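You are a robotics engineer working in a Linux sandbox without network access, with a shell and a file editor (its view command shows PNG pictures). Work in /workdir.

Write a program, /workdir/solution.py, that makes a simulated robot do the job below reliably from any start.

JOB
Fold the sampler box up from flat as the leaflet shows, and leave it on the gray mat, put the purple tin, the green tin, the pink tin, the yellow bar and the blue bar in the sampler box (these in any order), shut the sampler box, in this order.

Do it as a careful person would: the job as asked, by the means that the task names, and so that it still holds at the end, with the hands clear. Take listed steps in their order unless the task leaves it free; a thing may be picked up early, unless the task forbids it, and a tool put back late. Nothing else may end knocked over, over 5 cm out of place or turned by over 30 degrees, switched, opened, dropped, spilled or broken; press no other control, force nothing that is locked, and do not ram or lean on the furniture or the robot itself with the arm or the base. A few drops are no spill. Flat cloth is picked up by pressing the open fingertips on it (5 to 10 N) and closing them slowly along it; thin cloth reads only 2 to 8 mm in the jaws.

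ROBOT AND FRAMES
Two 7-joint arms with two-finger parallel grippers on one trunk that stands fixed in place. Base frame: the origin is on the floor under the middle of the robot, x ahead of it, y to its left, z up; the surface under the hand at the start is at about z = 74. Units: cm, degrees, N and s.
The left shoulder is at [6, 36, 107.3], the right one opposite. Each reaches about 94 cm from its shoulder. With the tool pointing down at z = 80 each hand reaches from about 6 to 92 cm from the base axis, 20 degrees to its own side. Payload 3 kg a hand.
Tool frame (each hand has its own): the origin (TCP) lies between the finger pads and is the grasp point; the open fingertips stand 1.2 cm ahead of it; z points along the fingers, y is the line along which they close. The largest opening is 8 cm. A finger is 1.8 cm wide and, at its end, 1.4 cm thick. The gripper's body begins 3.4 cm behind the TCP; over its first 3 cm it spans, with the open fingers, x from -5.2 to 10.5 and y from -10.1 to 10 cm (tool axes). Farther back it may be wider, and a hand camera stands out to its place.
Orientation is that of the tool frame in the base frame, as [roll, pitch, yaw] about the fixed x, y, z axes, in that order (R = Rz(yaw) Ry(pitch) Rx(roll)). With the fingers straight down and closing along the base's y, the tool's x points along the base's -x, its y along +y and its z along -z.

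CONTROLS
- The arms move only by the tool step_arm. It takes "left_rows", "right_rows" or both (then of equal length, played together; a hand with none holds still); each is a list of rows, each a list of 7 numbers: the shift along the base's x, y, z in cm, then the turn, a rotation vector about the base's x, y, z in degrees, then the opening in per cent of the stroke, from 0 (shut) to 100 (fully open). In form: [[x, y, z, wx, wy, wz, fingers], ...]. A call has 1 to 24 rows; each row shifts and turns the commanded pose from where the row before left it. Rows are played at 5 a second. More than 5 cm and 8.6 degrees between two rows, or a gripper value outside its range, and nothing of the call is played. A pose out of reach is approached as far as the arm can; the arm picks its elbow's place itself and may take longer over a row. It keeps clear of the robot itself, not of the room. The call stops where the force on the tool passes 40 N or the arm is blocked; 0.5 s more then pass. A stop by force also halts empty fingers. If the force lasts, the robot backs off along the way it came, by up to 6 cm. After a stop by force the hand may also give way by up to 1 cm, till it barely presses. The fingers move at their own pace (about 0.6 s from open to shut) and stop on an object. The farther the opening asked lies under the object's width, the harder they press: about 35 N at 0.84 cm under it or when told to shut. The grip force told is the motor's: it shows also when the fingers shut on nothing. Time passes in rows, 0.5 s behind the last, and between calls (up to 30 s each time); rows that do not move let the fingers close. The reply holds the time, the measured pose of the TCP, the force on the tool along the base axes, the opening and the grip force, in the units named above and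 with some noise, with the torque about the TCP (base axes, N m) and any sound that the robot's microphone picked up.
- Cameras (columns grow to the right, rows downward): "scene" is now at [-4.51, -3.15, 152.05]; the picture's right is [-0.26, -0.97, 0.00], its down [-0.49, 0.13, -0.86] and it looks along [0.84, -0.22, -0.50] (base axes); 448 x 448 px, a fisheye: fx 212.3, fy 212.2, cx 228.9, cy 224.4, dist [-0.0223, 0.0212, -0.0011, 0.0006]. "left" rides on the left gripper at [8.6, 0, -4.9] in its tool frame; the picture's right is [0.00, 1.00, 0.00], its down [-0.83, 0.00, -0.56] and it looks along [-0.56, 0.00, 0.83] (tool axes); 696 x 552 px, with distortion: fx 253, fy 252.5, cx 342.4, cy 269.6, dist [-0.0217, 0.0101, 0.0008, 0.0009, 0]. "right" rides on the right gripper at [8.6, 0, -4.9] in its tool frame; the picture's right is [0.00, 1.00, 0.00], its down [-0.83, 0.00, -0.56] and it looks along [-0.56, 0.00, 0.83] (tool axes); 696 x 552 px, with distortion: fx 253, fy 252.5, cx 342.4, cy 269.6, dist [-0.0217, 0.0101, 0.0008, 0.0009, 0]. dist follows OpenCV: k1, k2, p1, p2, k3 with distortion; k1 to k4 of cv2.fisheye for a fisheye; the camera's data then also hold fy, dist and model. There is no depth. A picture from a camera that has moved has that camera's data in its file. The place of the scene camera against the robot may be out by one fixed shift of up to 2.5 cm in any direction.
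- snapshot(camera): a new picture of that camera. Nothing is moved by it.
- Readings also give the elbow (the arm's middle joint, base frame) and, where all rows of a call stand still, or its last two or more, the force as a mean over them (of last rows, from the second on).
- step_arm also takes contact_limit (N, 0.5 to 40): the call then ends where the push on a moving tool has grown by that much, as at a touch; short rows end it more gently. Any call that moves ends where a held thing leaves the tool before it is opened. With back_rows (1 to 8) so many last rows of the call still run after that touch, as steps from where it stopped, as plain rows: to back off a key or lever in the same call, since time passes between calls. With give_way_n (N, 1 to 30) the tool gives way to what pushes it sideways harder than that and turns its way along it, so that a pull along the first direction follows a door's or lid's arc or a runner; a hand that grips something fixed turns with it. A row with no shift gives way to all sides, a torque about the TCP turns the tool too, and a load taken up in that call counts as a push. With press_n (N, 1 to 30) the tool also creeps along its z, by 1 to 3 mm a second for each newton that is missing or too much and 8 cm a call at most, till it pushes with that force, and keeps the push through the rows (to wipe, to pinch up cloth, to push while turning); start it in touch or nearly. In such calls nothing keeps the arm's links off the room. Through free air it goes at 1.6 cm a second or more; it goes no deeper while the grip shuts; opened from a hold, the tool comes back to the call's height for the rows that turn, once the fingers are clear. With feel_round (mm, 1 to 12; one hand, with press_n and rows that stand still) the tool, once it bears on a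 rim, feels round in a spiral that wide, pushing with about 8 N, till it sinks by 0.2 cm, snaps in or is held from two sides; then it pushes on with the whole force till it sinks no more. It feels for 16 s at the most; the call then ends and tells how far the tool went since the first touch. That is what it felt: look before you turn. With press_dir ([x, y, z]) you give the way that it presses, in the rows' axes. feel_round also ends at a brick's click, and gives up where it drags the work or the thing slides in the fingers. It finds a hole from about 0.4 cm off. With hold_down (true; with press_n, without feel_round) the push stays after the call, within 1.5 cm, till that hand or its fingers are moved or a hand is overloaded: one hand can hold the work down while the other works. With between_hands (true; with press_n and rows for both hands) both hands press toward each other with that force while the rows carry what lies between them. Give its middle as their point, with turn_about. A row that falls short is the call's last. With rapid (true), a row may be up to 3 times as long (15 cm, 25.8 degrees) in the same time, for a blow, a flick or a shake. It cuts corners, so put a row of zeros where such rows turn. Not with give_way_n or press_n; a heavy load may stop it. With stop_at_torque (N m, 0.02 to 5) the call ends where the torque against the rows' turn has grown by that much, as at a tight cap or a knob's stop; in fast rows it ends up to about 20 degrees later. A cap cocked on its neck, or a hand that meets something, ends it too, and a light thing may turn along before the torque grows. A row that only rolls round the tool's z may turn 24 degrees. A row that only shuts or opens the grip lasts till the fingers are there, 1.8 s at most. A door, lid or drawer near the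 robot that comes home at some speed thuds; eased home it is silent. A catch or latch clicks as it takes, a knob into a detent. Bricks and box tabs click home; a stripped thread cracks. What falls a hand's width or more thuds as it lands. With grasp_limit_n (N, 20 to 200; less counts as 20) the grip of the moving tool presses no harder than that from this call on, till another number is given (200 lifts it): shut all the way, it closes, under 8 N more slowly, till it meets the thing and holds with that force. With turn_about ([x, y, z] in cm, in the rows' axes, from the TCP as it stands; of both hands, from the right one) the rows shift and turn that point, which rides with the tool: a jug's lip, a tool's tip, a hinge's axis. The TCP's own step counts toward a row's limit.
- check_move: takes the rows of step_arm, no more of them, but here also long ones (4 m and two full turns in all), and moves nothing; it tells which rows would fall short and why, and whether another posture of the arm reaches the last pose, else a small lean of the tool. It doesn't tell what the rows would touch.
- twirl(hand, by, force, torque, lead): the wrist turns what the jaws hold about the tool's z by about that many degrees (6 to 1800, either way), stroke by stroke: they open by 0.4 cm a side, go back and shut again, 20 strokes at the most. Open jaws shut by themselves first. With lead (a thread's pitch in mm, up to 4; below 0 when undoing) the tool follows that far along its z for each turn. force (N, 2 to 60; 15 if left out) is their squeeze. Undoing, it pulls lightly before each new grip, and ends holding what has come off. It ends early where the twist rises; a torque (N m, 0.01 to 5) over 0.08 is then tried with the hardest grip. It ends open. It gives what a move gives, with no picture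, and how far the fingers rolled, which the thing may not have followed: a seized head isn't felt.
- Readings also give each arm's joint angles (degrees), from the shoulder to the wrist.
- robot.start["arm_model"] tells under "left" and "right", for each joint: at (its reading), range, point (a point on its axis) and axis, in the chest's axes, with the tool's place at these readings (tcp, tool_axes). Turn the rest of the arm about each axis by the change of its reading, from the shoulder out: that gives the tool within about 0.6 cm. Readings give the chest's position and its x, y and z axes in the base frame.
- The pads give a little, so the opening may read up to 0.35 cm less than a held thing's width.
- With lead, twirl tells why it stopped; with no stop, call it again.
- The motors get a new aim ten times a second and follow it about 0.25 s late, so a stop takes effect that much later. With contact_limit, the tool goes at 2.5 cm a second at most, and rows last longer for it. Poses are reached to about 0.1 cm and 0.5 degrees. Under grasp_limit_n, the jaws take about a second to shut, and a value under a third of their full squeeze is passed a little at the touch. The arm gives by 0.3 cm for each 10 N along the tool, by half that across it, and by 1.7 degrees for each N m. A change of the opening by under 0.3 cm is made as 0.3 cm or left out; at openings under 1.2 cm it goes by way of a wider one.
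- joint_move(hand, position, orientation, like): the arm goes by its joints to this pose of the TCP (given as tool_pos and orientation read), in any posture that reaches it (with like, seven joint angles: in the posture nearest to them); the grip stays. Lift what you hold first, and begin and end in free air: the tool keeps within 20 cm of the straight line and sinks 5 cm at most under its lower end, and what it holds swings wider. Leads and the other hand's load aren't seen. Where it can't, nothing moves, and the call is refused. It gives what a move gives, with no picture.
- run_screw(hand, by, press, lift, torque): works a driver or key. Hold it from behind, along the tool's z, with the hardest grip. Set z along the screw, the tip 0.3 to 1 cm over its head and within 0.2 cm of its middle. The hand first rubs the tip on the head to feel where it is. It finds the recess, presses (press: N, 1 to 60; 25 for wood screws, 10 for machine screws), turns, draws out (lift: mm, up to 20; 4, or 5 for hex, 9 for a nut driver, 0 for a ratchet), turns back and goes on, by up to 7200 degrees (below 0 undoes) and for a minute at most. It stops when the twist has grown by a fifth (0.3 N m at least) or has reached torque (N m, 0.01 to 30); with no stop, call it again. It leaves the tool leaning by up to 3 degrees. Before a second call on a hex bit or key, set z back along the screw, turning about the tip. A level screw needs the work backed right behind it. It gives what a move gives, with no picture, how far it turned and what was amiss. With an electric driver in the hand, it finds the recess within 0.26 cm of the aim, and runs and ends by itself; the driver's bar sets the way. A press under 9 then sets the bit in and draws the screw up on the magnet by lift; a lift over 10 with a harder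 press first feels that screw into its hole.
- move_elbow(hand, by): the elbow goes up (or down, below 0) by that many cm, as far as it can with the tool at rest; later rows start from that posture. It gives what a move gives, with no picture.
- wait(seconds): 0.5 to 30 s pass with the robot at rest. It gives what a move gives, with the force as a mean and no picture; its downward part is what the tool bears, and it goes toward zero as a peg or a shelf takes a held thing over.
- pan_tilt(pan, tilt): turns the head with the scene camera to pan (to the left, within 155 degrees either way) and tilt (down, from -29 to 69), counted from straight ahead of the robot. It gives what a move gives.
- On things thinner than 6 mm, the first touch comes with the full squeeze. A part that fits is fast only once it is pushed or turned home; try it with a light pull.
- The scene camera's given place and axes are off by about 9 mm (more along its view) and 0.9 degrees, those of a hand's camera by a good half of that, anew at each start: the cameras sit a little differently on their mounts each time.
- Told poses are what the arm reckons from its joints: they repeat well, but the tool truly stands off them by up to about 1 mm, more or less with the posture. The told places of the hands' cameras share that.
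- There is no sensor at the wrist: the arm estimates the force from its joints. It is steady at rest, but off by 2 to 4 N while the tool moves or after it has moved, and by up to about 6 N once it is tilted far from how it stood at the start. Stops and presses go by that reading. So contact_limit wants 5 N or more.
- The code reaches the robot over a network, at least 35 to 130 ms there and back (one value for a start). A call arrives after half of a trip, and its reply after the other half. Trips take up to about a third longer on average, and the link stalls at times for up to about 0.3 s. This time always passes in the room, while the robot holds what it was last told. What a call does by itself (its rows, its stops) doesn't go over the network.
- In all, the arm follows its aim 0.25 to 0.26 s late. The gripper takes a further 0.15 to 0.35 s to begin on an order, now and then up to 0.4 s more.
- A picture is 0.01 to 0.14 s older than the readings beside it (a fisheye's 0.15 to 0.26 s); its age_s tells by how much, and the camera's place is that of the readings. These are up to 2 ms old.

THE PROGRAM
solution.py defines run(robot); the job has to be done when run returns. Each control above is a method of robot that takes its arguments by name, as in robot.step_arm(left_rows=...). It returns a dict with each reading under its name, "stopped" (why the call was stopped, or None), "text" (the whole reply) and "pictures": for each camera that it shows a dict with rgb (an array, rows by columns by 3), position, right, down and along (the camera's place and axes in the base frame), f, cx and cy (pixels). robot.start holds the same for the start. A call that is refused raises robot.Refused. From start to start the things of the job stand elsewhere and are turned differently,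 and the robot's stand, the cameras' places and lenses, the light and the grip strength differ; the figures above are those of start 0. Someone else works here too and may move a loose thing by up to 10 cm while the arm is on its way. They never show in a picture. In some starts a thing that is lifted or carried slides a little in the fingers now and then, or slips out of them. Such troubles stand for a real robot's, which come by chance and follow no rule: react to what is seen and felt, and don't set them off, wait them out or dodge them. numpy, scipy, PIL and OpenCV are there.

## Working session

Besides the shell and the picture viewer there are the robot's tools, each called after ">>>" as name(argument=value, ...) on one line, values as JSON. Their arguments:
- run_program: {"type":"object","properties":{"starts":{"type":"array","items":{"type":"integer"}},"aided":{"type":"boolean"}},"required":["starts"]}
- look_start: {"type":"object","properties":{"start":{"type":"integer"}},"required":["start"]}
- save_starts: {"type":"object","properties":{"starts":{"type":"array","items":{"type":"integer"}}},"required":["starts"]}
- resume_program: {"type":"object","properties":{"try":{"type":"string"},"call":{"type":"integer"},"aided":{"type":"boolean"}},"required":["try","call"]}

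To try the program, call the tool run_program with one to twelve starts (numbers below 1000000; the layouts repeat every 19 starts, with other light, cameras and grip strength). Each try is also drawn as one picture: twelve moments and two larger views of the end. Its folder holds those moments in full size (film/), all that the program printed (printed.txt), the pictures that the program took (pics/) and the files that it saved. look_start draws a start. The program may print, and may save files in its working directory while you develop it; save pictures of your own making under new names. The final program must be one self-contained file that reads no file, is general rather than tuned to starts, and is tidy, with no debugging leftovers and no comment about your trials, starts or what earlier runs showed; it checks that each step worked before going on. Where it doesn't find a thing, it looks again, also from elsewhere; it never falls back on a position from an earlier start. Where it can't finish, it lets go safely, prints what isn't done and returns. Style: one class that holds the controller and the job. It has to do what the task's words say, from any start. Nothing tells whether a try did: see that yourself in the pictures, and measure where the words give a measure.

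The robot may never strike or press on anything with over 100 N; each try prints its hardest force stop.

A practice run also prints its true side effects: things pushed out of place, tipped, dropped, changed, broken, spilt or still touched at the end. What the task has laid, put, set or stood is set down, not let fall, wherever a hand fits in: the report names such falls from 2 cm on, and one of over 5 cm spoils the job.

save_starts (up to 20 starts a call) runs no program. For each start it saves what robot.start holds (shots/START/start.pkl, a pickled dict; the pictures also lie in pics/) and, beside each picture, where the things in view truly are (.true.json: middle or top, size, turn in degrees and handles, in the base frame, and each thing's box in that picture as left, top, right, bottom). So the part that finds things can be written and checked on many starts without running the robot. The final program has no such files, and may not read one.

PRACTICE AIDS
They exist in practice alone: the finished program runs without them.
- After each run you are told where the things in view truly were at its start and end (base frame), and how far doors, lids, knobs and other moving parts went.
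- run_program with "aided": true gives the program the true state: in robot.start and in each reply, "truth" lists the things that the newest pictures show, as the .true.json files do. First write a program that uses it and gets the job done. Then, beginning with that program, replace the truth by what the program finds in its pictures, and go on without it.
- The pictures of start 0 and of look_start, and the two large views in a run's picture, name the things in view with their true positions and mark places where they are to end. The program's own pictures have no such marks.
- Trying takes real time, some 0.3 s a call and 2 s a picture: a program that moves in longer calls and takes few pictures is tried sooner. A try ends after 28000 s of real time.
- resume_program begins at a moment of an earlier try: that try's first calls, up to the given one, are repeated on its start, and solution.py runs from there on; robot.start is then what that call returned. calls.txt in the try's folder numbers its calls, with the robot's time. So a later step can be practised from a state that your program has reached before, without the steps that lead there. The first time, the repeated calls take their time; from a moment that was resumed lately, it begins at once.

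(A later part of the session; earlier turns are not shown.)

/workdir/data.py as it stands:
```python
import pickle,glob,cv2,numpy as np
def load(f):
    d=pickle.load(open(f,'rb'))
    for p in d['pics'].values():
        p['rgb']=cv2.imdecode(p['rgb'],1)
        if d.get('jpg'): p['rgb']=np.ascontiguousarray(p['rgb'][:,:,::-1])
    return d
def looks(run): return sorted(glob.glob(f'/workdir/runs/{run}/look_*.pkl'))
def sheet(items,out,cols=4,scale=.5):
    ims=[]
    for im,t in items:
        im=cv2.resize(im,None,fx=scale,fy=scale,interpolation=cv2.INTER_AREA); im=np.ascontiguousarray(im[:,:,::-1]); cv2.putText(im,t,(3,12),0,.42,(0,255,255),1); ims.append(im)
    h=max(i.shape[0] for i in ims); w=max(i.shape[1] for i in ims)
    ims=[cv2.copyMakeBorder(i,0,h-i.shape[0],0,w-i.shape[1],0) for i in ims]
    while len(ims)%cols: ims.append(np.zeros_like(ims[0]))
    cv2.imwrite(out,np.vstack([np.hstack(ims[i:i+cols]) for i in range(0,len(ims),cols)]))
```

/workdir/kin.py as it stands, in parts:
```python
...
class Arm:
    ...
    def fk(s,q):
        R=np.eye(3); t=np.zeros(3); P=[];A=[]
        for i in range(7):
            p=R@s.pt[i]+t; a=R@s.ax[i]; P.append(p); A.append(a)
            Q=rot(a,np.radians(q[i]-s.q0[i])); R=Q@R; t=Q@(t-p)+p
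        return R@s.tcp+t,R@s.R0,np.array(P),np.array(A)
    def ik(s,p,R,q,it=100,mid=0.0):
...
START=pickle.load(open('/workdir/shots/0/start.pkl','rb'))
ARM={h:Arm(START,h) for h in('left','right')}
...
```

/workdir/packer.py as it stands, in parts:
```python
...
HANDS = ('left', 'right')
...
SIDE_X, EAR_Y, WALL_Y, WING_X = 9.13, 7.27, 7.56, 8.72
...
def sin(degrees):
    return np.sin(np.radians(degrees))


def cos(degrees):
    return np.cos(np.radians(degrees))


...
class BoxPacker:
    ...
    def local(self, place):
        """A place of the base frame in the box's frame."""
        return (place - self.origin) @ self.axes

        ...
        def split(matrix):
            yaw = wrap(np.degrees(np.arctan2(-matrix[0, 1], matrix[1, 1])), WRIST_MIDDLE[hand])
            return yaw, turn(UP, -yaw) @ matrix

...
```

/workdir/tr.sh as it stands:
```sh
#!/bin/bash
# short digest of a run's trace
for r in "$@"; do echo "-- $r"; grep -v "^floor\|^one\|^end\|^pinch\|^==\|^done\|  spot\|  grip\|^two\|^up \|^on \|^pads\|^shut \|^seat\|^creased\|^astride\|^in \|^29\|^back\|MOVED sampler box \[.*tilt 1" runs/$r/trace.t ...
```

```bash
cd /workdir; ./tr.sh 056_start49 056_start42 056_start45 056_start20
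```

```text
-- 056_start49
  elbows [[ 25.  27. 132.]
 [ 18. -44. 136.]] -> [ 25.  27. 132.  18. -42. 137.] None clock: 206.1 left_tool_pos: [54.49, -1.96, 89.23] left_orientation: [-179.8, 0.0, 90.9] left_contact_force: [-0.7, 0
  SOUND t=292 heard: click, click
down t=292 #175 q6=18| L 5.7 -7.0 0.9 F 7 -8 20 g0.8 | R 0.1 16.1 3.0 F -1 -0 -2 g8.0 | box -0.0 0.3 y-0 WT=84 IW=97
taken t=648 #377 q6=20| L 0.0 -5.0 11.2 F 1 -1 -0 g3.5 | R -0.2 2.9 9.0 F -2 -0 2 g0.0 | box -0.0 0.1 y1 BW=88 FL=75 LID=62
77 t=655 #380 q6=18| L -0.0 -4.9 7.4 F 1 -2 0 g3.5 | R 0.0 8.5 4.3 F -1 2 1 g8.0 | box -0.0 0.2 y-0 FW=90 BW=90 FL=99 LID=76
down t=659 #382 q6=17| L -0.0 -7.3 4.2 F 1 -0 0 g8.0 | R 0.0 8.5 4.3 F -1 1 1 g8.0 | box -0.0 -0.1 y-0 BW=88 fBE=92 FL=88
>> The box is folded, packed and shut.
 nS=73 fS=81 fFE=94 fBE=105 nFE=91 nBE=108 FW=88 WT=77 IW=98 nW=95 fW=98 FL=61 BW=32 LID=-1 BW=89 LID=89 FL=88
-- 056_start42
  NOTE right hand out of reach, approached as far as the arm can: row 1 (row 1: the arm would meet the other arm; short by 0.7 cm and 0.0 degrees)
>> fold the near back ear: a pose is out of reach
>> again: fold the near back ear t=239 #161
  NOTE right hand out of reach, approached as far as the arm can: row 2 (row 2: the arm would meet the other arm; short by 0.7 cm and 0.0 degrees)
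>> fold the near back ear: a pose is out of reach
>> again: fold the near back ear t=257 #174
 nS=82 fS=81 fFE=95 fBE=106 nFE=100 nBE=76 nBE=76
-- 056_start45
  look L39 72:0.95 at 55.7 -13.4 180.9 err 0.55 -0.15 0.3 nS 91:81
  STOP t=267 #146 stopped in row 7 (left hand): the held thing left the tool; the commanded pose is now the measured one
  at stop t=267 #146 q6=19| L 5.8 -7.1 1.1 F -0 1 1 g1.2 | R -0.0 16.0 3.0 F -0 0 -2 g8.0 | box -0.0 0.1 y0 IW=102 WT=73
  SOUND t=276 heard: click, click
down t=276 #154 q6=19| L 5.7 -7.0 1.0 F 5 -6 28 g0.8 | R 0.0 16.0 3.0 F 0 0 -2 g8.0 | box -0.0 0.3 y0 IW=97 WT=83
  MOVED blue bar [-4.1 -4.2  0. ] tilt 0 t=538
taken t=616 #353 q6=26| L 0.0 -5.1 11.2 F 1 -0 3 g3.6 | R -0.0 2.9 9.0 F -0 -0 -2 g0.0 | box 0.0 -0.2 y0 BW=87 LID=63 FL=75
77 t=623 #356 q6=22| L 0.0 -4.9 7.5 F 0 -2 4 g3.5 | R -0.0 8.5 4.2 F 1 3 -4 g8.0 | box 0.0 -0.1 y0 fBE=92 LID=80 FL=96 nBE=92
down t=627 #358 q6=18| L -0.0 -7.3 4.2 F 1 -1 2 g8.0 | R -0.0 8.5 4.2 F 1 1 -3 g8.0 | box 0.0 -0.8 y0 fBE=90 LID=82 FL=88 nBE=90
>> The box is folded, packed and shut.
 nS=80 fS=82 fFE=94 fBE=106 nFE=94 nBE=101 FW=89 WT=77 IW=95 nW=95 fW=97 FL=63 BW=30 LID=3 BW=89 LID=90 FL=88
-- 056_start20
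  STOP t=50 #41 stopped in row 15 (right hand): the force on the tool passed its limit at 40 N (the readings are from after the stop); the commanded pose is now the m
  at stop t=50 #41 q6=17| L 15.0 -5.5 2.5 F -1 -1 -0 g0.0 | R -0.3 11.4 0.3 F 1 -0 2 g8.0 | box -0.4 0.0 y-1 fBE=1 nBE=1 nS=3
>> fold the near side: stopped in row 15 (right hand): the force on the tool passed its limit at 40 N (the readings are from after the stop); the commanded pose is now the mea
>> again: fold the near side t=57 #46
  SOUND t=283 heard: click, click
down t=283 #171 q6=19| L 5.7 -7.0 0.9 F 2 -4 22 g0.8 | R 0.0 16.0 3.0 F 2 2 2 g8.0 | box 0.0 0.3 y0 WT=84 IW=97
taken t=615 #367 q6=28| L -0.0 -5.0 11.2 F -0 -1 -0 g3.5 | R -0.0 3.0 9.0 F 1 2 -0 g0.0 | box 0.0 0.0 y1 BW=88 LID=63 FL=73
77 t=621 #370 q6=24| L 0.0 -4.8 7.3 F -1 -4 2 g3.5 | R -0.1 8.5 4.3 F 3 5 1 g8.0 | box 0.0 0.1 y1 BW=90 LID=77 FL=99
down t=625 #372 q6=21| L 0.1 -7.3 4.2 F -3 -0 2 g8.0 | R -0.0 8.4 4.3 F 3 1 1 g8.0 | box -0.0 -0.7 y1 BW=88 fBE=91 LID=80 nBE=92 FL=88
>> The box is folded, packed and shut.
 nS=15 nS=80 fS=81 fFE=99 fBE=105 nFE=92 nBE=100 FW=89 WT=77 IW=97 nW=94 fW=97 FL=63 BW=29 LID=3 BW=89 LID=89 FL=88
```

View /workdir/runs/056_start49/film.png

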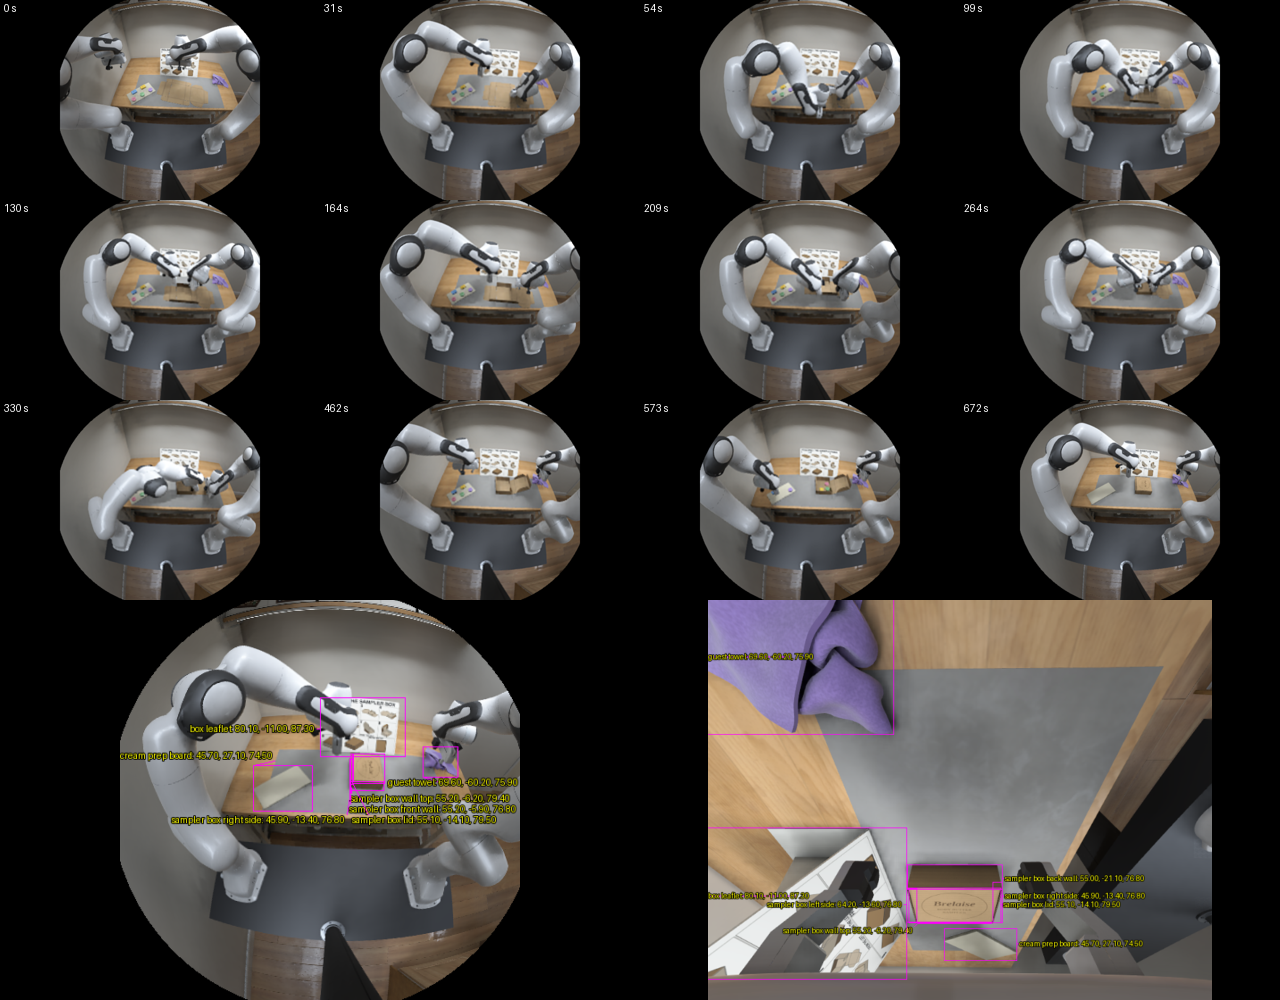

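```bash
cd /workdir && grep -n "" runs/056_start42/trace.txt | sed -n '28,75p' | cut -c1-200; echo; sed -n 1,22p runs/056_start20/trace.txt | cut -c1-200; sed -n 34,42p runs/056_start20/calls.txt | cut -c1-200
```

```text
28:two t=118 #85 q6=18| L -0.1 -11.3 0.3 F 6 -1 23 g8.0 | R -12.1 5.5 4.4 F -3 -1 1 g0.0 | box 0.1 0.3 y-1 fS=70
29:end t=121 #86 q6=18| L -0.1 -11.3 0.3 F 6 -1 23 g8.0 | R -7.2 5.5 2.8 F -5 -1 6 g0.0 | box 0.1 0.3 y-1 fFE=-6 fS=139 fBE=-6
30:  review fS=81 L42 164:0.86 122:0.91 at 46.1 -4.2 174.0 err -0.02 -0.03 -0.1 
31:done t=132 #92 q6=18| L 0.1 -12.3 14.0 F 0 1 1 g8.0 | R -0.5 21.8 14.0 F 1 -0 1 g0.0 | box -0.0 -0.0 y-0 fFE=-1 fS=81 fBE=-1
32:== fold the far front ear t=132 #92
33:  look L44 175:0.88 at 46.1 -4.2 174.1 err -0.02 -0.04 0.0 
34:  look L45 85:0.94 at 46.1 -4.3 174.3 err -0.08 -0.04 0.0 
35:pinch t=149 #100 q6=11| L -8.9 -3.9 3.2 F -0 0 0 g0.8 | R -9.2 5.0 3.1 F 0 1 1 g0.2 | box -0.1 0.1 y-0 fFE=172 fS=90
36:  review fFE=95 L47 138:0.84 121:0.88 at 46.1 -4.3 174.4 err -0.10 -0.02 0.0 fS 81:89
37:done t=156 #105 q6=11| L -0.1 -12.0 14.0 F 0 1 2 g5.0 | R 0.0 22.0 14.0 F -1 1 1 g3.0 | box -0.1 -0.0 y-0 fFE=95 fS=81
38:== fold the far back ear t=156 #105
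39:  look L49 170:0.87 at 46.1 -4.2 174.4 err -0.08 0.10 0.0 
40:  look L50 77:0.94 at 46.2 -4.2 174.9 err -0.10 0.19 0.0 fFE 88:97
41:pinch t=173 #113 q6=18| L -9.3 -4.9 3.0 F -0 2 1 g0.2 | R -9.0 4.0 3.1 F 1 1 -0 g0.8 | box -0.1 0.2 y0 fFE=88 fS=90 fBE=172
42:  review fBE=106 L52 114:0.87 151:0.86 at 46.2 -4.3 174.7 err -0.09 0.06 -0.1 fFE 88:97 fBE 98:106
43:done t=180 #118 q6=18| L 0.1 -12.1 14.0 F 1 1 -0 g3.0 | R -0.1 21.9 14.0 F -0 1 -1 g5.0 | box -0.1 0.0 y0 fS=81 fBE=98
44:== fold the near front ear t=180 #118
45:  look L54 327:0.89 at 46.2 -4.3 174.7 err -0.06 0.06 -0.0 
46:  look L56 158:0.92 at 51.5 -4.3 182.6 err -0.05 -0.04 0.1 
47:  look L58 159:0.92 at 53.6 -4.3 182.7 err -0.05 0.03 0.1 
48:  look L60 161:0.91 at 54.2 -4.2 181.9 err -0.01 0.04 0.0 
49:  look L62 163:0.91 at 54.8 -4.0 180.5 err -0.03 -0.04 -0.1 
50:  look L64 185:0.91 at 54.8 -4.0 180.7 err 0.02 0.06 -0.2 
51:  look L65 86:0.94 at 54.6 -4.0 180.7 err 0.13 -0.03 -0.2 
52:pinch t=213 #143 q6=10| L 8.9 -3.9 3.1 F -3 2 1 g0.8 | R 9.2 5.0 3.1 F 1 -2 1 g0.2 | box 0.1 -0.0 y0 nFE=172 nS=90
53:  review nFE=100 L67 155:0.86 156:0.89 at 54.5 -4.0 180.6 err -0.10 0.07 -0.1 
54:done t=220 #148 q6=16| L -0.1 -12.0 14.0 F -0 1 1 g5.0 | R -0.2 22.1 14.0 F -1 -0 1 g3.0 | box -0.1 0.1 y0 nFE=95 nS=81
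55:== fold the near back ear t=220 #148
56:  look L69 175:0.86 at 54.5 -3.8 180.5 err -0.07 0.25 -0.3 
57:  look L70 70:0.94 at 54.3 -3.9 180.2 err 0.04 0.23 -0.3 nFE 87:98
58:  NOTE right hand out of reach, approached as far as the arm can: row 1 (row 1: the arm would meet the other arm; short by 0.7 cm and 0.0 degrees)
59:>> fold the near back ear: a pose is out of reach
60:  review nBE=76 L72 145:0.74 196:0.85 at 54.3 -2.6 176.2 err -0.06 0.04 -0.0 nFE 87:98 nS 80:90
61:>> again: fold the near back ear t=239 #161
62:  look L74 170:0.89 at 54.4 -2.4 176.2 err -0.02 0.24 -0.2 
63:  look L75 70:0.92 at 54.2 -2.4 176.0 err 0.02 0.13 -0.2 
64:  NOTE right hand out of reach, approached as far as the arm can: row 2 (row 2: the arm would meet the other arm; short by 0.7 cm and 0.0 degrees)
65:>> fold the near back ear: a pose is out of reach
66:  review nBE=76 L77 144:0.75 188:0.87 at 54.3 -1.4 172.1 err -0.08 0.02 -0.1 nS 79:88
67:>> again: fold the near back ear t=257 #174

  calibrate True mat [ 62. -11.] L8 158:0.88 271:0.88 133:0.92 170:0.90 173:0.92 208:0.93 218:0.91 261:0.90 at 63.4 -13.1 184.4 err 0.03 0.03 0.1 
== fold the near side t=17 #12
  look L10 362:0.91 at 63.4 -13.0 184.4 err 0.03 0.08 0.3 
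  look L12 186:0.88 at 58.4 -13.9 177.4 err 0.02 0.03 0.2 
  look L14 160:0.88 at 56.6 -14.1 177.1 err 0.03 0.02 0.1 
  look L16 160:0.88 at 55.9 -14.1 177.9 err 0.07 0.01 0.1 
  look L18 163:0.87 at 55.4 -14.0 178.9 err 0.09 0.07 -0.1 
  look L20 196:0.90 at 55.4 -13.9 178.9 err 0.11 0.18 -0.1 
  look L21 35:0.89 at 55.4 -14.0 178.8 err 0.04 0.14 0.1 
floor -0.010 t=46 #40 q6=12| L 16.4 -5.5 0.6 F -1 -1 -1 g0.0 | R -0.0 11.5 0.3 F 8 4 27 g8.0 | box 0.0 0.1 y0 
  STOP t=50 #41 stopped in row 15 (right hand): the force on the tool passed its limit at 40 N (the readings are from after the stop); the commanded pose is now the m
  at stop t=50 #41 q6=17| L 15.0 -5.5 2.5 F -1 -1 -0 g0.0 | R -0.3 11.4 0.3 F 1 -0 2 g8.0 | box -0.4 0.0 y-1 fBE=1 nBE=1 nS=3
>> fold the near side: stopped in row 15 (right hand): the force on the tool passed its limit at 40 N (the readings are from after the stop); the commanded pose is now the measured one
  review nS=15 L23 101:0.90 179:0.88 at 55.8 -14.0 178.2 err 0.03 0.08 0.1 nS 3:15
>> again: fold the near side t=57 #46
  look L25 200:0.90 at 55.8 -13.9 178.1 err 0.04 0.19 0.2 nS 3:12
  look L26 36:0.89 at 55.9 -13.9 178.2 err 0.10 0.10 0.2 nS 3:10
floor 0.000 t=71 #57 q6=16| L 16.5 -5.6 0.5 F -1 2 -1 g0.0 | R -0.0 11.5 0.3 F 8 1 26 g8.0 | box 0.1 0.1 y-0 
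one t=75 #58 q6=16| L 16.4 -5.5 0.6 F 0 -0 0 g0.0 | R -0.2 11.5 0.3 F 2 2 25 g8.0 | box -0.2 0.2 y-0 nS=7
two t=79 #59 q6=16| L 12.1 -5.5 4.4 F 3 1 0 g0.0 | R -0.2 11.5 0.3 F 1 2 24 g8.0 | box -0.2 0.2 y-0 nS=68
end t=82 #60 q6=16| L 7.1 -5.5 2.8 F 3 -1 6 g0.0 | R -0.2 11.5 0.3 F 1 1 24 g8.0 | box -0.2 0.2 y-0 nBE=-6 nS=140 nFE=-6
  review nS=80 L28 110:0.92 181:0.90 at 56.1 -14.0 177.7 err 0.10 0.01 0.1 
34 40.0 s step_arm
35 41.0 s step_arm
36 41.7 s step_arm
37 41.8 s snapshot
38 43.4 s step_arm
39 44.9 s step_arm
40 46.1 s step_arm
41 49.6 s step_arm
42 53.0 s step_arm
```

```bash
cd /workdir && cat kin.py | head -70; cat dev.py | head -40; cat vis.py
```

```text
import numpy as np, pickle
from scipy.spatial.transform import Rotation as Rot
def rot(a,t):
    K=np.array([[0,-a[2],a[1]],[a[2],0,-a[0]],[-a[1],a[0],0]]); return np.eye(3)+np.sin(t)*K+(1-np.cos(t))*K@K
class Arm:
    def __init__(s,start,h):
        m=start['arm_model'][h]; c=np.array(start['chest position'])
        s.q0=np.array(m['at']); s.rng=np.array(m['range']); s.pt=np.array(m['point'])+c
        s.ax=np.array(m['axis']); s.ax/=np.linalg.norm(s.ax,axis=1)[:,None]; s.tcp=np.array(m['tcp'])+c; s.R0=np.array(m['tool_axes']).T
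    def fk(s,q):
        R=np.eye(3); t=np.zeros(3); P=[];A=[]
        for i in range(7):
            p=R@s.pt[i]+t; a=R@s.ax[i]; P.append(p); A.append(a)
            Q=rot(a,np.radians(q[i]-s.q0[i])); R=Q@R; t=Q@(t-p)+p
        return R@s.tcp+t,R@s.R0,np.array(P),np.array(A)
    def ik(s,p,R,q,it=100,mid=0.0):
        q=np.array(q,float); c=s.rng.mean(1); w=(s.rng[:,1]-s.rng[:,0])/2
        for k in range(it):
            p0,R0,P,A=s.fk(q); e=np.r_[p-p0,20*Rot.from_matrix(R@R0.T).as_rotvec()]
            J=np.vstack([np.cross(A,p0-P).T,20*A.T])
            Ji=J.T@np.linalg.inv(J@J.T+1.0*np.eye(6)); d=Ji@e
            if mid and k<it-10: u=(q-c)/w; d+=(np.eye(7)-np.linalg.pinv(J)@J)@(-mid*u**5/(w/100))
            d*=min(1,0.2/np.abs(d).max()+1e-12); q=np.clip(q+np.degrees(d),s.rng[:,0],s.rng[:,1])
            if not mid and np.linalg.norm(e)<0.02: break
        return q,np.linalg.norm(e)
    def margin(s,q): return np.minimum(q-s.rng[:,0],s.rng[:,1]-q)
START=pickle.load(open('/workdir/shots/0/start.pkl','rb'))
ARM={h:Arm(START,h) for h in('left','right')}
if __name__=='__main__':
    np.set_printoptions(precision=2,suppress=True)
    for h,q in(('left',[22.3, 51.2, 11.5, 93.9, 30.4, 28.7, 86.6]),('right',[16.1, 37.6, 4.4, 73.9, 8.6, 100.7, 19.4])):
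        p,R,P,A=ARM[h].fk(q); print(p,Rot.from_matrix(R).as_euler('xyz',degrees=True),P[3],ARM[h].rng.T)
import numpy as np
from job import *
SH={'back wall':'BW','left back ear':'LBE','left side':'LS','lid':'LID','left lid wing':'LW','right back ear':'RBE','front wall':'FW','wall top':'WT','left front ear':'LFE','inner wall':'IW','right lid wing':'RW','right side':'RS','right front ear':'RFE','lid flap':'FL'}
def hand_boxes(g):
    return [((-.9,g/2,-.7),(.9,g/2+1.4,1.2)),((-.9,-g/2-1.4,-.7),(.9,-g/2,1.2)),((-1,g/2,-3.4),(1,g/2+2.7,-.7)),((-1,-g/2-2.7,-3.4),(1,-g/2,-.7)),
      ((-2.2,-10.3,-10.5),(2.2,10.3,-3.4)),((-5.2,-1.6,-8.2),(-2,1.6,-4.7)),((2,-2.2,-8.4),(10.7,2.2,-4.6)),((-4.2,-4.2,-30),(4.2,4.2,-10.5))]
def cloud(g):
    P=[]
    for a,b in hand_boxes(g):
        ax=[np.linspace(a[i],b[i],max(2,int((b[i]-a[i])/1.2)+1)) for i in range(3)]
        Q=np.stack(np.meshgrid(*ax),-1).reshape(-1,3); P.append(Q[(np.isclose(Q,a)|np.isclose(Q,b)).any(1)])
    return np.vstack(P)
CL={}
def clear(pa,Ra,ga,pb,Rb,gb):
    k=round(ga); P=CL.setdefault(k,None)
    if P is None: P=CL[k]=cloud(k)
    Q=(P@Ra.T+pa-pb)@Rb
    return min(np.linalg.norm(np.maximum(0,np.maximum(np.array(a)-Q,Q-np.array(b))),axis=1).min() for a,b in hand_boxes(gb))
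class DevMixin:
    quiet=False
    def init_dev(s):
        s.T={}; s.seen=[]; s.upd(s.robot.start); s.ncall=0
        for h in HANDS: s.jaw[h]=min(8.0,round(s.now[h+'_finger_gap'],1))
    def upd(s,r):
        if r.get('truth'): s.seen=[t['name'] for t in r['truth']]
        for t in r.get('truth',[]): s.T[t['name']]=t
    def setbox(s):
        b=s.T['sampler box']; s.origin=np.array([b['centre'][0],b['centre'][1],74.0]); s.axes=turn(UP,b['yaw'])
    def play(s,rows,options):
        S={h:list(s.pose(h))+[s.now[h+'_finger_gap']] for h in HANDS}; m=99
        if np.linalg.norm(S['left'][0]-S['right'][0])<60:
          for i in range(len(next(iter(rows.values())))):
            for h in HANDS:
                if h+'_rows' in rows:
                    r=rows[h+'_rows'][i]; S[h]=[S[h][0]+r[:3],turn(r[3:6],1)@S[h][1],r[6]*.08]
            if np.linalg.norm(S['left'][0]-S['right'][0])<28: m=min(m,clear(*S['left'],*S['right']))
        if m<1.0: print('  !! hand clearance %.1f'%m)
        super().play(rows,options); s.upd(s.now)
        if s.now['stopped']: print('  STOP',s.now['stopped'])
        for l in s.now['text'].split('\n'):
"""Offline harness for the vision part (per-view pickles of Dev runs)."""
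import sys,time; sys.path.insert(0,'/workdir')
from data import *
import packer
from packer import *
from aided import TN,AB,true_box
class Fake:
    def __init__(s,d): s.d=d; s.start=d['now']
    def snapshot(s,camera): return dict(pictures={camera:s.d['pics'][camera]})
def get(run,*ns):
    """controller in the state of the first look, its views, and the first record"""
    D=[load(f'/workdir/runs/{run}/look_{n:03d}.pkl') for n in ns]; s=BoxPacker(Fake(D[0])); V=[]
    for d in D: s.robot.d=d; s.now=d['now']; V+=[s.view(h) for h in d['pics']]
    d=D[0]; s.state,s.mat,s.white,s.load=dict(d['state']),d['mat'],d['white'],d['load']
    return s,V,D[-1]
def truth(d):
    c,yaw=true_box(d['T'],d['seen'])
    return dict(x=c[0],y=c[1],yaw=yaw,**{TN[n[12:]]:t['now'] for n,t in d['T'].items() if n[12:] in TN})
def draw(s,v,state,reach=.3,z=1):
    e=s.match(v,state,reach); im=cv2.resize(v['rgb'],None,fx=z,fy=z,interpolation=cv2.INTER_CUBIC)
    for p,m,c in zip(e['pixel'],e['before_mat'],e['clear']):
        cv2.circle(im,tuple(np.int32((p+.5)*z*8-4)),10,((0,255,0) if m else (0,200,255)) if c>.5 else (255,0,0),-1,cv2.LINE_AA,3)
    return im
def crop(s,v,name,c,yaw=0):
    hsv = cv2.cvtColor(cv2.GaussianBlur(v['rgb'] / s.white[v['hand']], (0, 0), 1.0), cv2.COLOR_RGB2HSV)
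    hue, spread, least = COLOUR[name]
    mask = np.uint8((np.abs(wrap(hsv[..., 0] - hue)) < spread) & (hsv[..., 1] > least+2/(hsv[...,2]+1)))
    P=s.project(v,SHAPE[name[-3:]]@turn(UP,yaw+90).T+c-np.array([0,0,.9])); c=P.mean(0); r=np.abs(P-c).max()*1.5; z=130/r
    M=np.array([[z,0,130-z*c[0]],[0,z,130-z*c[1]]]); im=cv2.warpAffine(v['rgb'],M,(260,260),flags=cv2.INTER_CUBIC); m=cv2.warpAffine(mask,M,(260,260),flags=cv2.INTER_NEAREST)
    cv2.drawContours(im,cv2.findContours(m,cv2.RETR_LIST,1)[0],-1,(255,0,0),1)
    for p in (P-c)*z+130: cv2.circle(im,tuple(np.int32(p)),1,(0,255,0),-1)
    return im
if __name__=='__main__':
    run=sys.argv[1]; ims=[]
    for n in map(int,sys.argv[2:]):
        s,V,d=get(run,n); ims.append((draw(s,V[0],s.state) if s.mat is not None else V[0]['rgb'],f"{n} {d['tag']}"))
    sheet(ims,'/workdir/pics/t.png',min(len(ims),3 if len(ims)>4 else 2),.7)
```

```bash
cd /workdir && cat data.py | head -30; cat > t_arm.py <<'E'
import glob,pickle,sys,numpy as np
from kin import *
np.set_printoptions(precision=1,suppress=True,linewidth=200)
for run in sys.argv[1:]:
    for f in sorted(glob.glob(f'runs/{run}/look_*.pkl')):
        d=pickle.load(open(f,'rb'))
        if 'ear' in d['tag'] and d['tag'].endswith('fold_ear') and 1:
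            n=d['now']
            if min(n['left_tool_pos'][2],n['right_tool_pos'][2])>80: continue
            print(run[-7:],f[-7:-4],d['tag'][9:23],'%.1f %.1f %.0f'%(d['state']['x'],d['state']['y'],d['state']['yaw']),*[np.round(n[h+'_joint angles']).astype(int) for h in('left','right')],np.round(n['left_elbow']).astype(int),np.round(n['right_elbow']).astype(int))
E
python3 t_arm.py 056_start42 056_start49 056_start45; python3 -c "
from kin import *
np.set_printoptions(precision=1,suppress=True)
a=ARM['left']; print(a.pt,a.ax,a.rng.T,a.tcp)"
```

```text
import pickle,glob,cv2,numpy as np
def load(f):
    d=pickle.load(open(f,'rb'))
    for p in d['pics'].values():
        p['rgb']=cv2.imdecode(p['rgb'],1)
        if d.get('jpg'): p['rgb']=np.ascontiguousarray(p['rgb'][:,:,::-1])
    return d
def looks(run): return sorted(glob.glob(f'/workdir/runs/{run}/look_*.pkl'))
def sheet(items,out,cols=4,scale=.5):
    ims=[]
    for im,t in items:
        im=cv2.resize(im,None,fx=scale,fy=scale,interpolation=cv2.INTER_AREA); im=np.ascontiguousarray(im[:,:,::-1]); cv2.putText(im,t,(3,12),0,.42,(0,255,255),1); ims.append(im)
    h=max(i.shape[0] for i in ims); w=max(i.shape[1] for i in ims)
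    ims=[cv2.copyMakeBorder(i,0,h-i.shape[0],0,w-i.shape[1],0) for i in ims]
    while len(ims)%cols: ims.append(np.zeros_like(ims[0]))
    cv2.imwrite(out,np.vstack([np.hstack(ims[i:i+cols]) for i in range(0,len(ims),cols)]))
start42 045 far front ear/ 46.1 -4.2 174 [ -5  38  34 110 -15  34 -61] [-20  40  39 131 -24  11 -50] [ 31  34 128] [ 31 -40 127]
start42 050 far back ear/a 46.1 -4.2 174 [ -3  44  34 118 -13  18 -61] [-29  34  45 125 -27  28 -50] [ 33  33 125] [ 28 -42 130]
start42 065 near front ear 54.8 -4.0 181 [ -4  12  42 152   5  12 -57] [-105  -30  142  137   84   33 -127] [ 19  31 137] [ 16 -17 132]
start42 070 near back ear/ 54.5 -3.8 181 [  3  33  33 138   3   2 -62] [ -84   -9  121  155   54   21 -104] [ 29  30 130] [ 12 -26 138]
start42 075 near back ear/ 54.4 -2.4 176 [ -4  33  36 140  -7   4 -61] [-77 -12 119 154  60  21 -99] [ 29  33 130] [ 11 -24 137]
start49 031 far front ear/ 45.7 -14.0 177 [ 11  41  26 101 -10  36 -54] [ -10   29   26  136   29   14 -102] [ 31  27 126] [ 28 -36 131]
start49 036 far back ear/a 46.0 -13.8 176 [ 13  47  28 106  -8  20 -55] [-11  23  20 129   8  27 -86] [ 33  26 123] [ 26 -37 133]
start49 053 near front ear 54.6 -14.0 181 [ 17  20  30 139  -4  15 -41] [-38  31  45 151 -22   5 -66] [ 21  27 135] [ 27 -44 131]
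start49 058 near back ear/ 54.6 -13.9 181 [ 18  38  27 125  -6   7 -45] [ -58   -4   80  162   47   20 -114] [ 29  25 128] [ 13 -31 139]
start45 029 far front ear/ 54.9 -13.5 181 [ 45  50 -20  81  35  50 -80] [-18  42  31 116  -1  25 -84] [ 29  17 122] [ 32 -40 126]
start45 034 far back ear/a 55.1 -13.4 181 [ 30  51   6  90  24  30 -75] [-18  39  28 106  -8  39 -79] [ 31  20 121] [ 31 -40 127]
start45 039 near front ear 55.3 -13.4 181 [ 46  17   3 138  23  17 -61] [ -24   26   42  150   25    6 -102] [ 18  23 135] [ 26 -39 133]
start45 044 near back ear/ 55.2 -13.4 181 [ 31  35  18 124  27   9 -71] [ -23    0   44  162   40   18 -108] [ 26  21 129] [ 14 -33 139]
[[  6.   36.  107.3]
 [  6.   36.  107.3]
 [  0.4  36.1 138.4]
 [  8.6  36.  139.9]
 [ 44.1  35.6 123.2]
 [ 44.1  35.6 123.2]
 [ 52.9  35.5 112.5]] [[ 0.   0.  -1. ]
 [ 0.   1.   0. ]
 [ 0.2 -0.  -1. ]
 [ 0.   1.  -0. ]
 [-0.8  0.   0.6]
 [ 0.   1.  -0. ]
 [ 0.   0.   1. ]] [[-164.  -99. -164.    6. -164.  -33. -209.]
 [ 164.   99.  164.  174.  164.  179.  119.]] [ 52.9  35.5 102.5]
```

```bash
cd /workdir && cat > t_arm.py <<'E'
import glob,pickle,sys,numpy as np
from kin import *
from packer import *
np.set_printoptions(precision=1,suppress=True,linewidth=200)
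def seg(a,b,c,d):
    t=np.linspace(0,1,30)[:,None]; return np.linalg.norm((a+(b-a)*t)[:,None]-(c+(d-c)*t)[None],axis=2).min()
class F:
    def __init__(s,d): s.start=d['now']
for run in sys.argv[1:]:
    for f in sorted(glob.glob(f'runs/{run}/look_*.pkl')):
        d=pickle.load(open(f,'rb'))
        if 'ear' in d['tag'] and d['tag'].endswith('fold_ear') and 1:
            n=d['now']
            if min(n['left_tool_pos'][2],n['right_tool_pos'][2])>80: continue
            s=BoxPacker(F(d)); s.state=d['state']; side=1 if 'the near' in d['tag'] else -1; end=1 if 'back' in d['tag'] else -1
            hand='right' if end>0 else 'left'; Q={h:np.array(n[h+'_joint angles']) for h in HANDS}
            def at(x,y,z=3.15): return s.at((side*x,end*y,z),90*end,12*end)
            sw=lambda a,z=3.15: at(SIDE_X - 3.9 * sin(a) + 3.2, EAR_Y + 3.9 * cos(a), z)
            for p in [sw(-38,z) for z in (8,6,4)]+[sw(a) for a in range(-38,121,14)]+[at(SIDE_X-.2,3.9)]:
                Q[hand],e=ARM[hand].ik(p['place'],p['turned'],Q[hand])
            K={h:ARM[h].fk(Q[h]) for h in HANDS}
            C={h:[K[h][2][3],K[h][2][5],K[h][2][6],K[h][0]-10*K[h][1][:,2]] for h in HANDS}
            D=np.array([[seg(*C['left'][i:i+2],*C['right'][j:j+2]) for j in range(3)] for i in range(3)])
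            print(run[-7:],f[-7:-4],d['tag'][9:23],'wristL',s.local(C['left'][1]),'R',s.local(C['right'][1]),'ff %.1f'%D[0,0],'fw %.1f %.1f'%(D[0,1],D[1,0]),'ww %.1f'%D[1,1],np.round(Q[hand]).astype(int))
E
python3 t_arm.py 056_start42 056_start49 056_start45 056_start20 054_start19
```

```text
start42 045 far front ear/ wristL [ -2.1 -13.8  23.4] R [-2.5 17.8 21.7] ff 31.6 fw 25.7 26.0 ww 15.1 [  5  42  29 115 -19  24 -52]
start42 050 far back ear/a wristL [ -1.5 -16.5  22.2] R [-3.5 15.3 23.1] ff 31.8 fw 25.2 26.6 ww 15.1 [-14  38  36 127 -33  19 -38]
start42 065 near front ear wristL [ 15.5 -14.2  23.3] R [16.4  7.6 25.4] ff 21.9 fw 21.9 19.1 ww 15.1 [ 16  30  22 133  -7  11 -48]
start42 070 near back ear/ wristL [ 17.1 -16.5  22.2] R [17.   5.1 25.3] ff 21.8 fw 21.7 19.4 ww 15.1 [ -97  -33  137  135   74   31 -113]
start42 075 near back ear/ wristL [ 17.1 -16.3  22.1] R [17.3  5.9 25.1] ff 22.4 fw 22.3 19.9 ww 14.9 [ -93  -35  135  134   76   32 -107]
start49 031 far front ear/ wristL [ -2.6 -14.4  23.3] R [-0.6 10.8 24.2] ff 25.3 fw 24.7 21.5 ww 15.1 [ 21  46  23 103 -13  27 -46]
start49 036 far back ear/a wristL [ -2.1 -17.2  21.9] R [-0.3 10.  24.2] ff 27.4 fw 25.4 23.5 ww 15.1 [ -3  28  20 135   8  15 -80]
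start49 053 near front ear wristL [ 14.2 -15.4  23.1] R [17.3 15.6 22.4] ff 31.2 fw 26.3 24.9 ww 14.9 [ 27  37  20 119 -11  17 -37]
start49 058 near back ear/ wristL [ 15.5 -18.4  21.5] R [17.5 10.2 24.2] ff 28.8 fw 26.4 23.3 ww 15.1 [-11  22  30 150   5   7 -78]
start45 029 far front ear/ wristL [ -0.4 -10.6  24.1] R [-0.5 13.5 23.3] ff 24.1 fw 22.9 22.6 ww 15.2 [ 51  54 -18  83  37  41 -76]
start45 034 far back ear/a wristL [ -0.8 -14.7  22.8] R [-0.6 11.1 24. ] ff 25.9 fw 23.8 23.9 ww 15.2 [-11  40  27 115 -11  27 -72]
start45 039 near front ear wristL [ 16.6 -12.6  23.7] R [18.1 10.7 24.2] ff 23.4 fw 22.9 21.3 ww 15.0 [ 47  35   2 119  22  18 -61]
start45 044 near back ear/ wristL [ 17.5 -15.2  22.7] R [17.7  8.5 24.5] ff 23.8 fw 23.2 21.8 ww 15.1 [ -1  21  24 148  20   8 -89]
start20 036 far front ear/ wristL [ -1.2 -12.6  23.7] R [-0.6 11.3 24. ] ff 23.8 fw 23.4 21.5 ww 15.1 [ 29  56   9  78   4  40 -61]
start20 041 far back ear/a wristL [ -1.5 -15.8  22.4] R [-0.2  9.1 24.4] ff 25.1 fw 23.9 22.7 ww 15.1 [  6  37   9 114  13  27 -86]
start20 046 near front ear wristL [ 15.7 -13.9  23.4] R [17.1  8.6 25. ] ff 22.7 fw 22.6 19.9 ww 15.1 [ 31  37  15 116   1  19 -50]
start20 051 near back ear/ wristL [ 17.1 -16.5  22.2] R [17.6  7.3 24.8] ff 23.9 fw 23.6 21.2 ww 15.1 [ 12  21  13 146  35  10 -98]
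start19 035 far front ear/ wristL [ -0.5 -11.   24. ] R [-0.5 12.4 23.7] ff 23.4 fw 22.6 21.8 ww 15.0 [ 52  53 -18  87  37  39 -73]
start19 040 far back ear/a wristL [ -1.  -15.1  22.7] R [-0.3 10.2 24.2] ff 25.4 fw 23.8 23.4 ww 15.1 [ -7  39  23 115  -5  27 -78]
start19 045 near front ear wristL [ 16.1 -13.5  23.5] R [17.5  9.4 24.8] ff 22.9 fw 22.7 20.5 ww 15.0 [ 46  35   3 119  18  17 -54]
start19 050 near back ear/ wristL [ 17.7 -15.1  22.6] R [17.7  7.5 24.8] ff 22.7 fw 22.4 20.9 ww 15.1 [  2  20  21 148  25  10 -97]
```

```bash
cd /workdir && cat > t_arm2.py <<'E'
import glob,pickle,sys,numpy as np
from kin import *
from packer import *
from scipy.optimize import least_squares
np.set_printoptions(precision=1,suppress=True,linewidth=200)
def seg(a,b,c,d):
    t=np.linspace(0,1,30)[:,None]; return np.linalg.norm((a+(b-a)*t)[:,None]-(c+(d-c)*t)[None],axis=2).min()
class F: start=START
def near(h,p,like):
    A=ARM[h]
    def f(q):
        a,R,_,_=A.fk(q); return np.r_[30*(a-p['place']),600*Rot.from_matrix(R@p['turned'].T).as_rotvec(),.1*(q-like)]
    return least_squares(f,like,bounds=A.rng.T).x
s=BoxPacker(F)
LIKE={'left':np.array([10,30,30,135,0,15,-50.]),'right':np.array([-35,35,45,145,-20,10,-65.])}
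for x,y in((54,-4),(54,-14),(57,-4),(57,-14),(61,-4),(61,-14)):
  for end in(-1,1):
    s.state.update(x=x,y=y,yaw=180); side=1
    hand,holder=('right','left') if end>0 else('left','right')
    P={hand:s.at((side*(SIDE_X-.2),end*3.9,3.15),90*end,12*end),holder:s.at((side*9.3,-5*end,3),-90*end,-20*end)}
    Q={h:near(h,P[h],LIKE[h]) for h in HANDS}; K={h:ARM[h].fk(Q[h]) for h in HANDS}
    C={h:[K[h][2][3],K[h][2][5],K[h][2][6],K[h][0]-10*K[h][1][:,2]] for h in HANDS}
    D=np.array([[seg(*C['left'][i:i+2],*C['right'][j:j+2]) for j in range(3)] for i in range(3)])
    print(x,y,end,'wY %.0f %.0f'%(s.local(C['left'][1])[1],s.local(C['right'][1])[1]),'fw %.1f %.1f'%(D[0,1],D[1,0]),*[np.round(Q[h]).astype(int) for h in HANDS],*[np.round(C[h][0]).astype(int) for h in HANDS])
E
python3 t_arm2.py; grep -h "elbows" runs/056*/trace.txt | cut -c1-100; python3 - <<'E'
import glob,pickle,numpy as np
for run in('056_start42','056_start49'):
  print(run)
  for f in sorted(glob.glob(f'/workdir/runs/{run}/look_*.pkl'))[:75]:
    d=pickle.load(open(f,'rb')); n=d['now']
    if 'right' in d['pics'] : print(f[-7:-4],d['tag'][9:20],d['tag'].split('/')[-1][:6],np.round(n['right_joint angles']).astype(int),np.round(n['right_elbow']).astype(int),np.round(n['left_elbow']).astype(int))
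E
```

```text
54 -4 -1 wY -14 17 fw 25.7 25.8 [ 16  30  22 135  -6  11 -49] [-16  32  39 146 -17   2 -55] [ 27  27 131] [ 29 -37 131]
54 -4 1 wY -17 15 fw 25.7 26.1 [  2  33  33 139  -3   2 -57] [ -5  28  32 143 -23   9 -44] [ 29  31 130] [ 27 -33 132]
54 -14 -1 wY -15 16 fw 26.3 25.1 [ 29  36  19 120  -8  16 -40] [-37  31  45 153 -21   3 -65] [ 27  22 128] [ 26 -44 131]
54 -14 1 wY -18 13 fw 26.3 25.2 [ 19  38  26 126  -2   7 -49] [-23  25  36 151 -23   7 -57] [ 28  24 128] [ 26 -39 133]
57 -4 -1 wY -14 17 fw 25.6 25.8 [ 15  32  22 130  -6  13 -51] [-17  34  39 141 -19   5 -56] [ 28  27 130] [ 30 -38 130]
57 -4 1 wY -17 15 fw 25.6 26.0 [  1  35  33 134  -3   6 -59] [ -7  31  33 138 -25  12 -45] [ 30  31 129] [ 29 -34 131]
57 -14 -1 wY -15 16 fw 26.2 25.0 [ 27  39  19 116  -8  19 -42] [-37  33  45 148 -21   7 -66] [ 28  22 127] [ 27 -45 131]
57 -14 1 wY -18 13 fw 26.2 25.2 [ 18  40  26 122  -3  10 -50] [-23  28  36 145 -24  10 -57] [ 30  25 127] [ 27 -40 132]
61 -4 -1 wY -14 17 fw 25.5 25.7 [ 13  35  22 123  -7  17 -53] [-18  38  39 135 -20  10 -57] [ 29  27 129] [ 31 -39 128]
61 -4 1 wY -16 14 fw 25.4 25.9 [  1  38  31 128  -3  10 -61] [ -9  35  33 131 -25  16 -47] [ 31  31 128] [ 30 -35 129]
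61 -14 -1 wY -15 16 fw 26.0 24.9 [ 25  42  19 109  -9  23 -44] [-35  36  44 141 -21  12 -67] [ 29  22 126] [ 28 -45 129]
61 -14 1 wY -18 13 fw 26.0 25.1 [ 16  43  26 115  -4  14 -52] [-23  31  36 138 -24  15 -58] [ 31  25 126] [ 28 -40 131]
  elbows [[ 25.  27. 132.]
056_start42
002 blank/calib survey [ 14 -13 -18 129  -4  63 -91] [  7 -38 140] [  8  36 140]
004 blank/calib calibr [ 13 -10   2 172   0  18 -18] [  8 -35 140] [ 23  25 133]
006 blank/calib calibr [  9  -9  16 161   6  28  48] [  8 -33 140] [ 23  29 134]
008 blank/calib calibr [ 18 -22  -3 161  -2  41 -45] [  2 -38 140] [ 23  32 135]
010 near side/a slide_ [ 16   7   8 149  -3  24  56] [ 17 -32 138] [ 23  32 135]
022 near side/f pin [ -4   8  30 150  -9  24  44] [ 18 -33 138] [ 16  29 138]
025 near side/b review [-10  -9  27 160   9  28 -70] [  9 -33 140] [ 20  31 136]
027 far side/ac slide_ [-13   3  34 155  -4  23  36] [ 15 -34 139] [ 15  32 138]
039 far side/fo pin [-19  36  46 117 -37  43 -35] [ 30 -38 130] [ 21  30 136]
040 far side/fo lift_e [-17  38  43 116 -40  41 -34] [ 31 -38 129] [ 27  27 130]
042 far side/be review [-49 -13  68 156  24  32 -88] [  9 -28 139] [ 19  32 137]
044 far front e fold_e [-28  33  49 133 -19  18 -52] [ 28 -41 131] [ 31  34 128]
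047 far front e review [-44 -13  62 157  24  31 -87] [  9 -28 139] [ 19  32 137]
049 far back ea fold_e [-29  34  45 125 -27  28 -50] [ 28 -42 130] [ 30  34 129]
050 far back ea fold_e [-29  34  45 125 -27  28 -50] [ 28 -42 130] [ 33  33 125]
052 far back ea review [-50 -15  70 156  27  32 -89] [  9 -27 139] [ 19  32 137]
054 near front  slide_ [-74 -26 103 150  50  34  -9] [  9 -19 135] [ 13  32 139]
064 near front  fold_e [-103  -17  138  142   69   29 -115] [ 15 -23 136] [ 19  31 137]
067 near front  review [-100  -23  113  136   35   40 -104] [ 16 -22 135] [ 23  31 135]
069 near back e fold_e [ -84   -9  121  156   54   21 -104] [ 12 -26 138] [ 24  32 134]
070 near back e fold_e [ -84   -9  121  155   54   21 -104] [ 12 -26 138] [ 29  30 130]
072 near back e review [ -97  -25  111  136   37   41 -105] [ 16 -21 135] [ 23  33 135]
074 near back e fold_e [-77 -12 120 154  60  21 -99] [ 11 -24 137] [ 25  35 134]
075 near back e fold_e [-77 -12 119 154  60  21 -99] [ 11 -24 137] [ 29  33 130]
056_start49
002 blank/calib survey [ 12 -13 -16 129  -4  63 -92] [  7 -38 140] [  8  36 140]
004 blank/calib calibr [ 11  -4  -7 164  -2  20 -42] [ 12 -36 139] [ 21  24 134]
006 blank/calib calibr [ 12  -6   5 158   1  29  28] [ 10 -34 140] [ 20  28 136]
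008 blank/calib calibr [ 17 -15  -9 154  -4  40 -67] [  6 -37 140] [ 19  30 137]
010 near side/a slide_ [ 21   8   1 147   0  25  34] [ 18 -31 137] [ 19  30 137]
020 near side/f pin [ -8   3  23 155  -4  22  20] [ 16 -34 138] [ 19  24 135]
023 near side/b review [-13  -7  14 158   3  29 -90] [ 10 -35 140] [ 21  28 135]
025 far side/fo pin [ -3  22  19 126 -13  34 -61] [ 25 -34 134] [ 21  24 134]
026 far side/fo lift_e [ -2  25  18 126 -15  31 -60] [ 26 -34 133] [ 26  21 128]
028 far side/be review [-17  -7  18 158   5  29 -90] [ 10 -35 140] [ 21  28 135]
030 far front e fold_e [-11  19  26 137  29  23 -99] [ 24 -36 135] [ 31  27 126]
033 far front e review [-16  -8  17 159   5  28 -90] [ 10 -35 140] [ 21  28 135]
035 far back ea fold_e [-11  23  20 129   8  28 -86] [ 26 -37 133] [ 31  27 127]
036 far back ea fold_e [-11  23  20 129   8  27 -86] [ 26 -37 133] [ 33  26 123]
038 far back ea review [-19  -8  20 158   6  29 -91] [ 10 -34 140] [ 21  28 135]
040 near front  slide_ [-20   1  28 157  -2  22  14] [ 15 -35 139] [ 17  29 137]
052 near front  fold_e [-60  26  69 155 -18  14 -68] [ 21 -46 134] [ 21  27 135]
055 near front  review [-56  14  54 138 -19  36 -77] [ 18 -42 137] [ 25  27 132]
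057 near back e fold_e [ -58   -4   80  162   47   20 -114] [ 13 -31 139] [ 26  26 131]
058 near back e fold_e [ -58   -4   80  162   47   20 -114] [ 13 -31 139] [ 29  25 128]
060 near back e review [-35   9  34 140  -9  33 -84] [ 18 -39 137] [ 25  27 132]
062 front/act/r roll_f [-27  20  40 138  -2  25 -77] [ 23 -39 135] [ 21  26 135]
066 front/latch review [-43  10  41 139 -12  34 -83] [ 18 -40 137] [ 24  25 132]
067 near wing/a fold_l [-46   0  42 162  -2  18 -93] [ 14 -37 139] [ 26  16 124]
068 near wing/f lift_e [-46   4  40 161  -8  17 -89] [ 16 -38 139] [ 27  11 111]
070 near wing/b review [-51  12  49 139 -16  34 -80] [ 18 -41 137] [ 25  25 132]
071 far wing/ac fold_l [-36  36  36 111 -31  42 -74] [ 28 -46 129] [ 25  17 125]
072 far wing/fo lift_e [-34  37  34 111 -32  41 -72] [ 29 -46 128] [ 26  11 114]
074 far wing/be review [-50  12  48 138 -16  34 -81] [ 18 -41 137] [ 25  26 132]
075 flap/act/fo fold_l [-43  11  30 147 -13  24  -2] [ 18 -42 137] [ 27  17 123]
```

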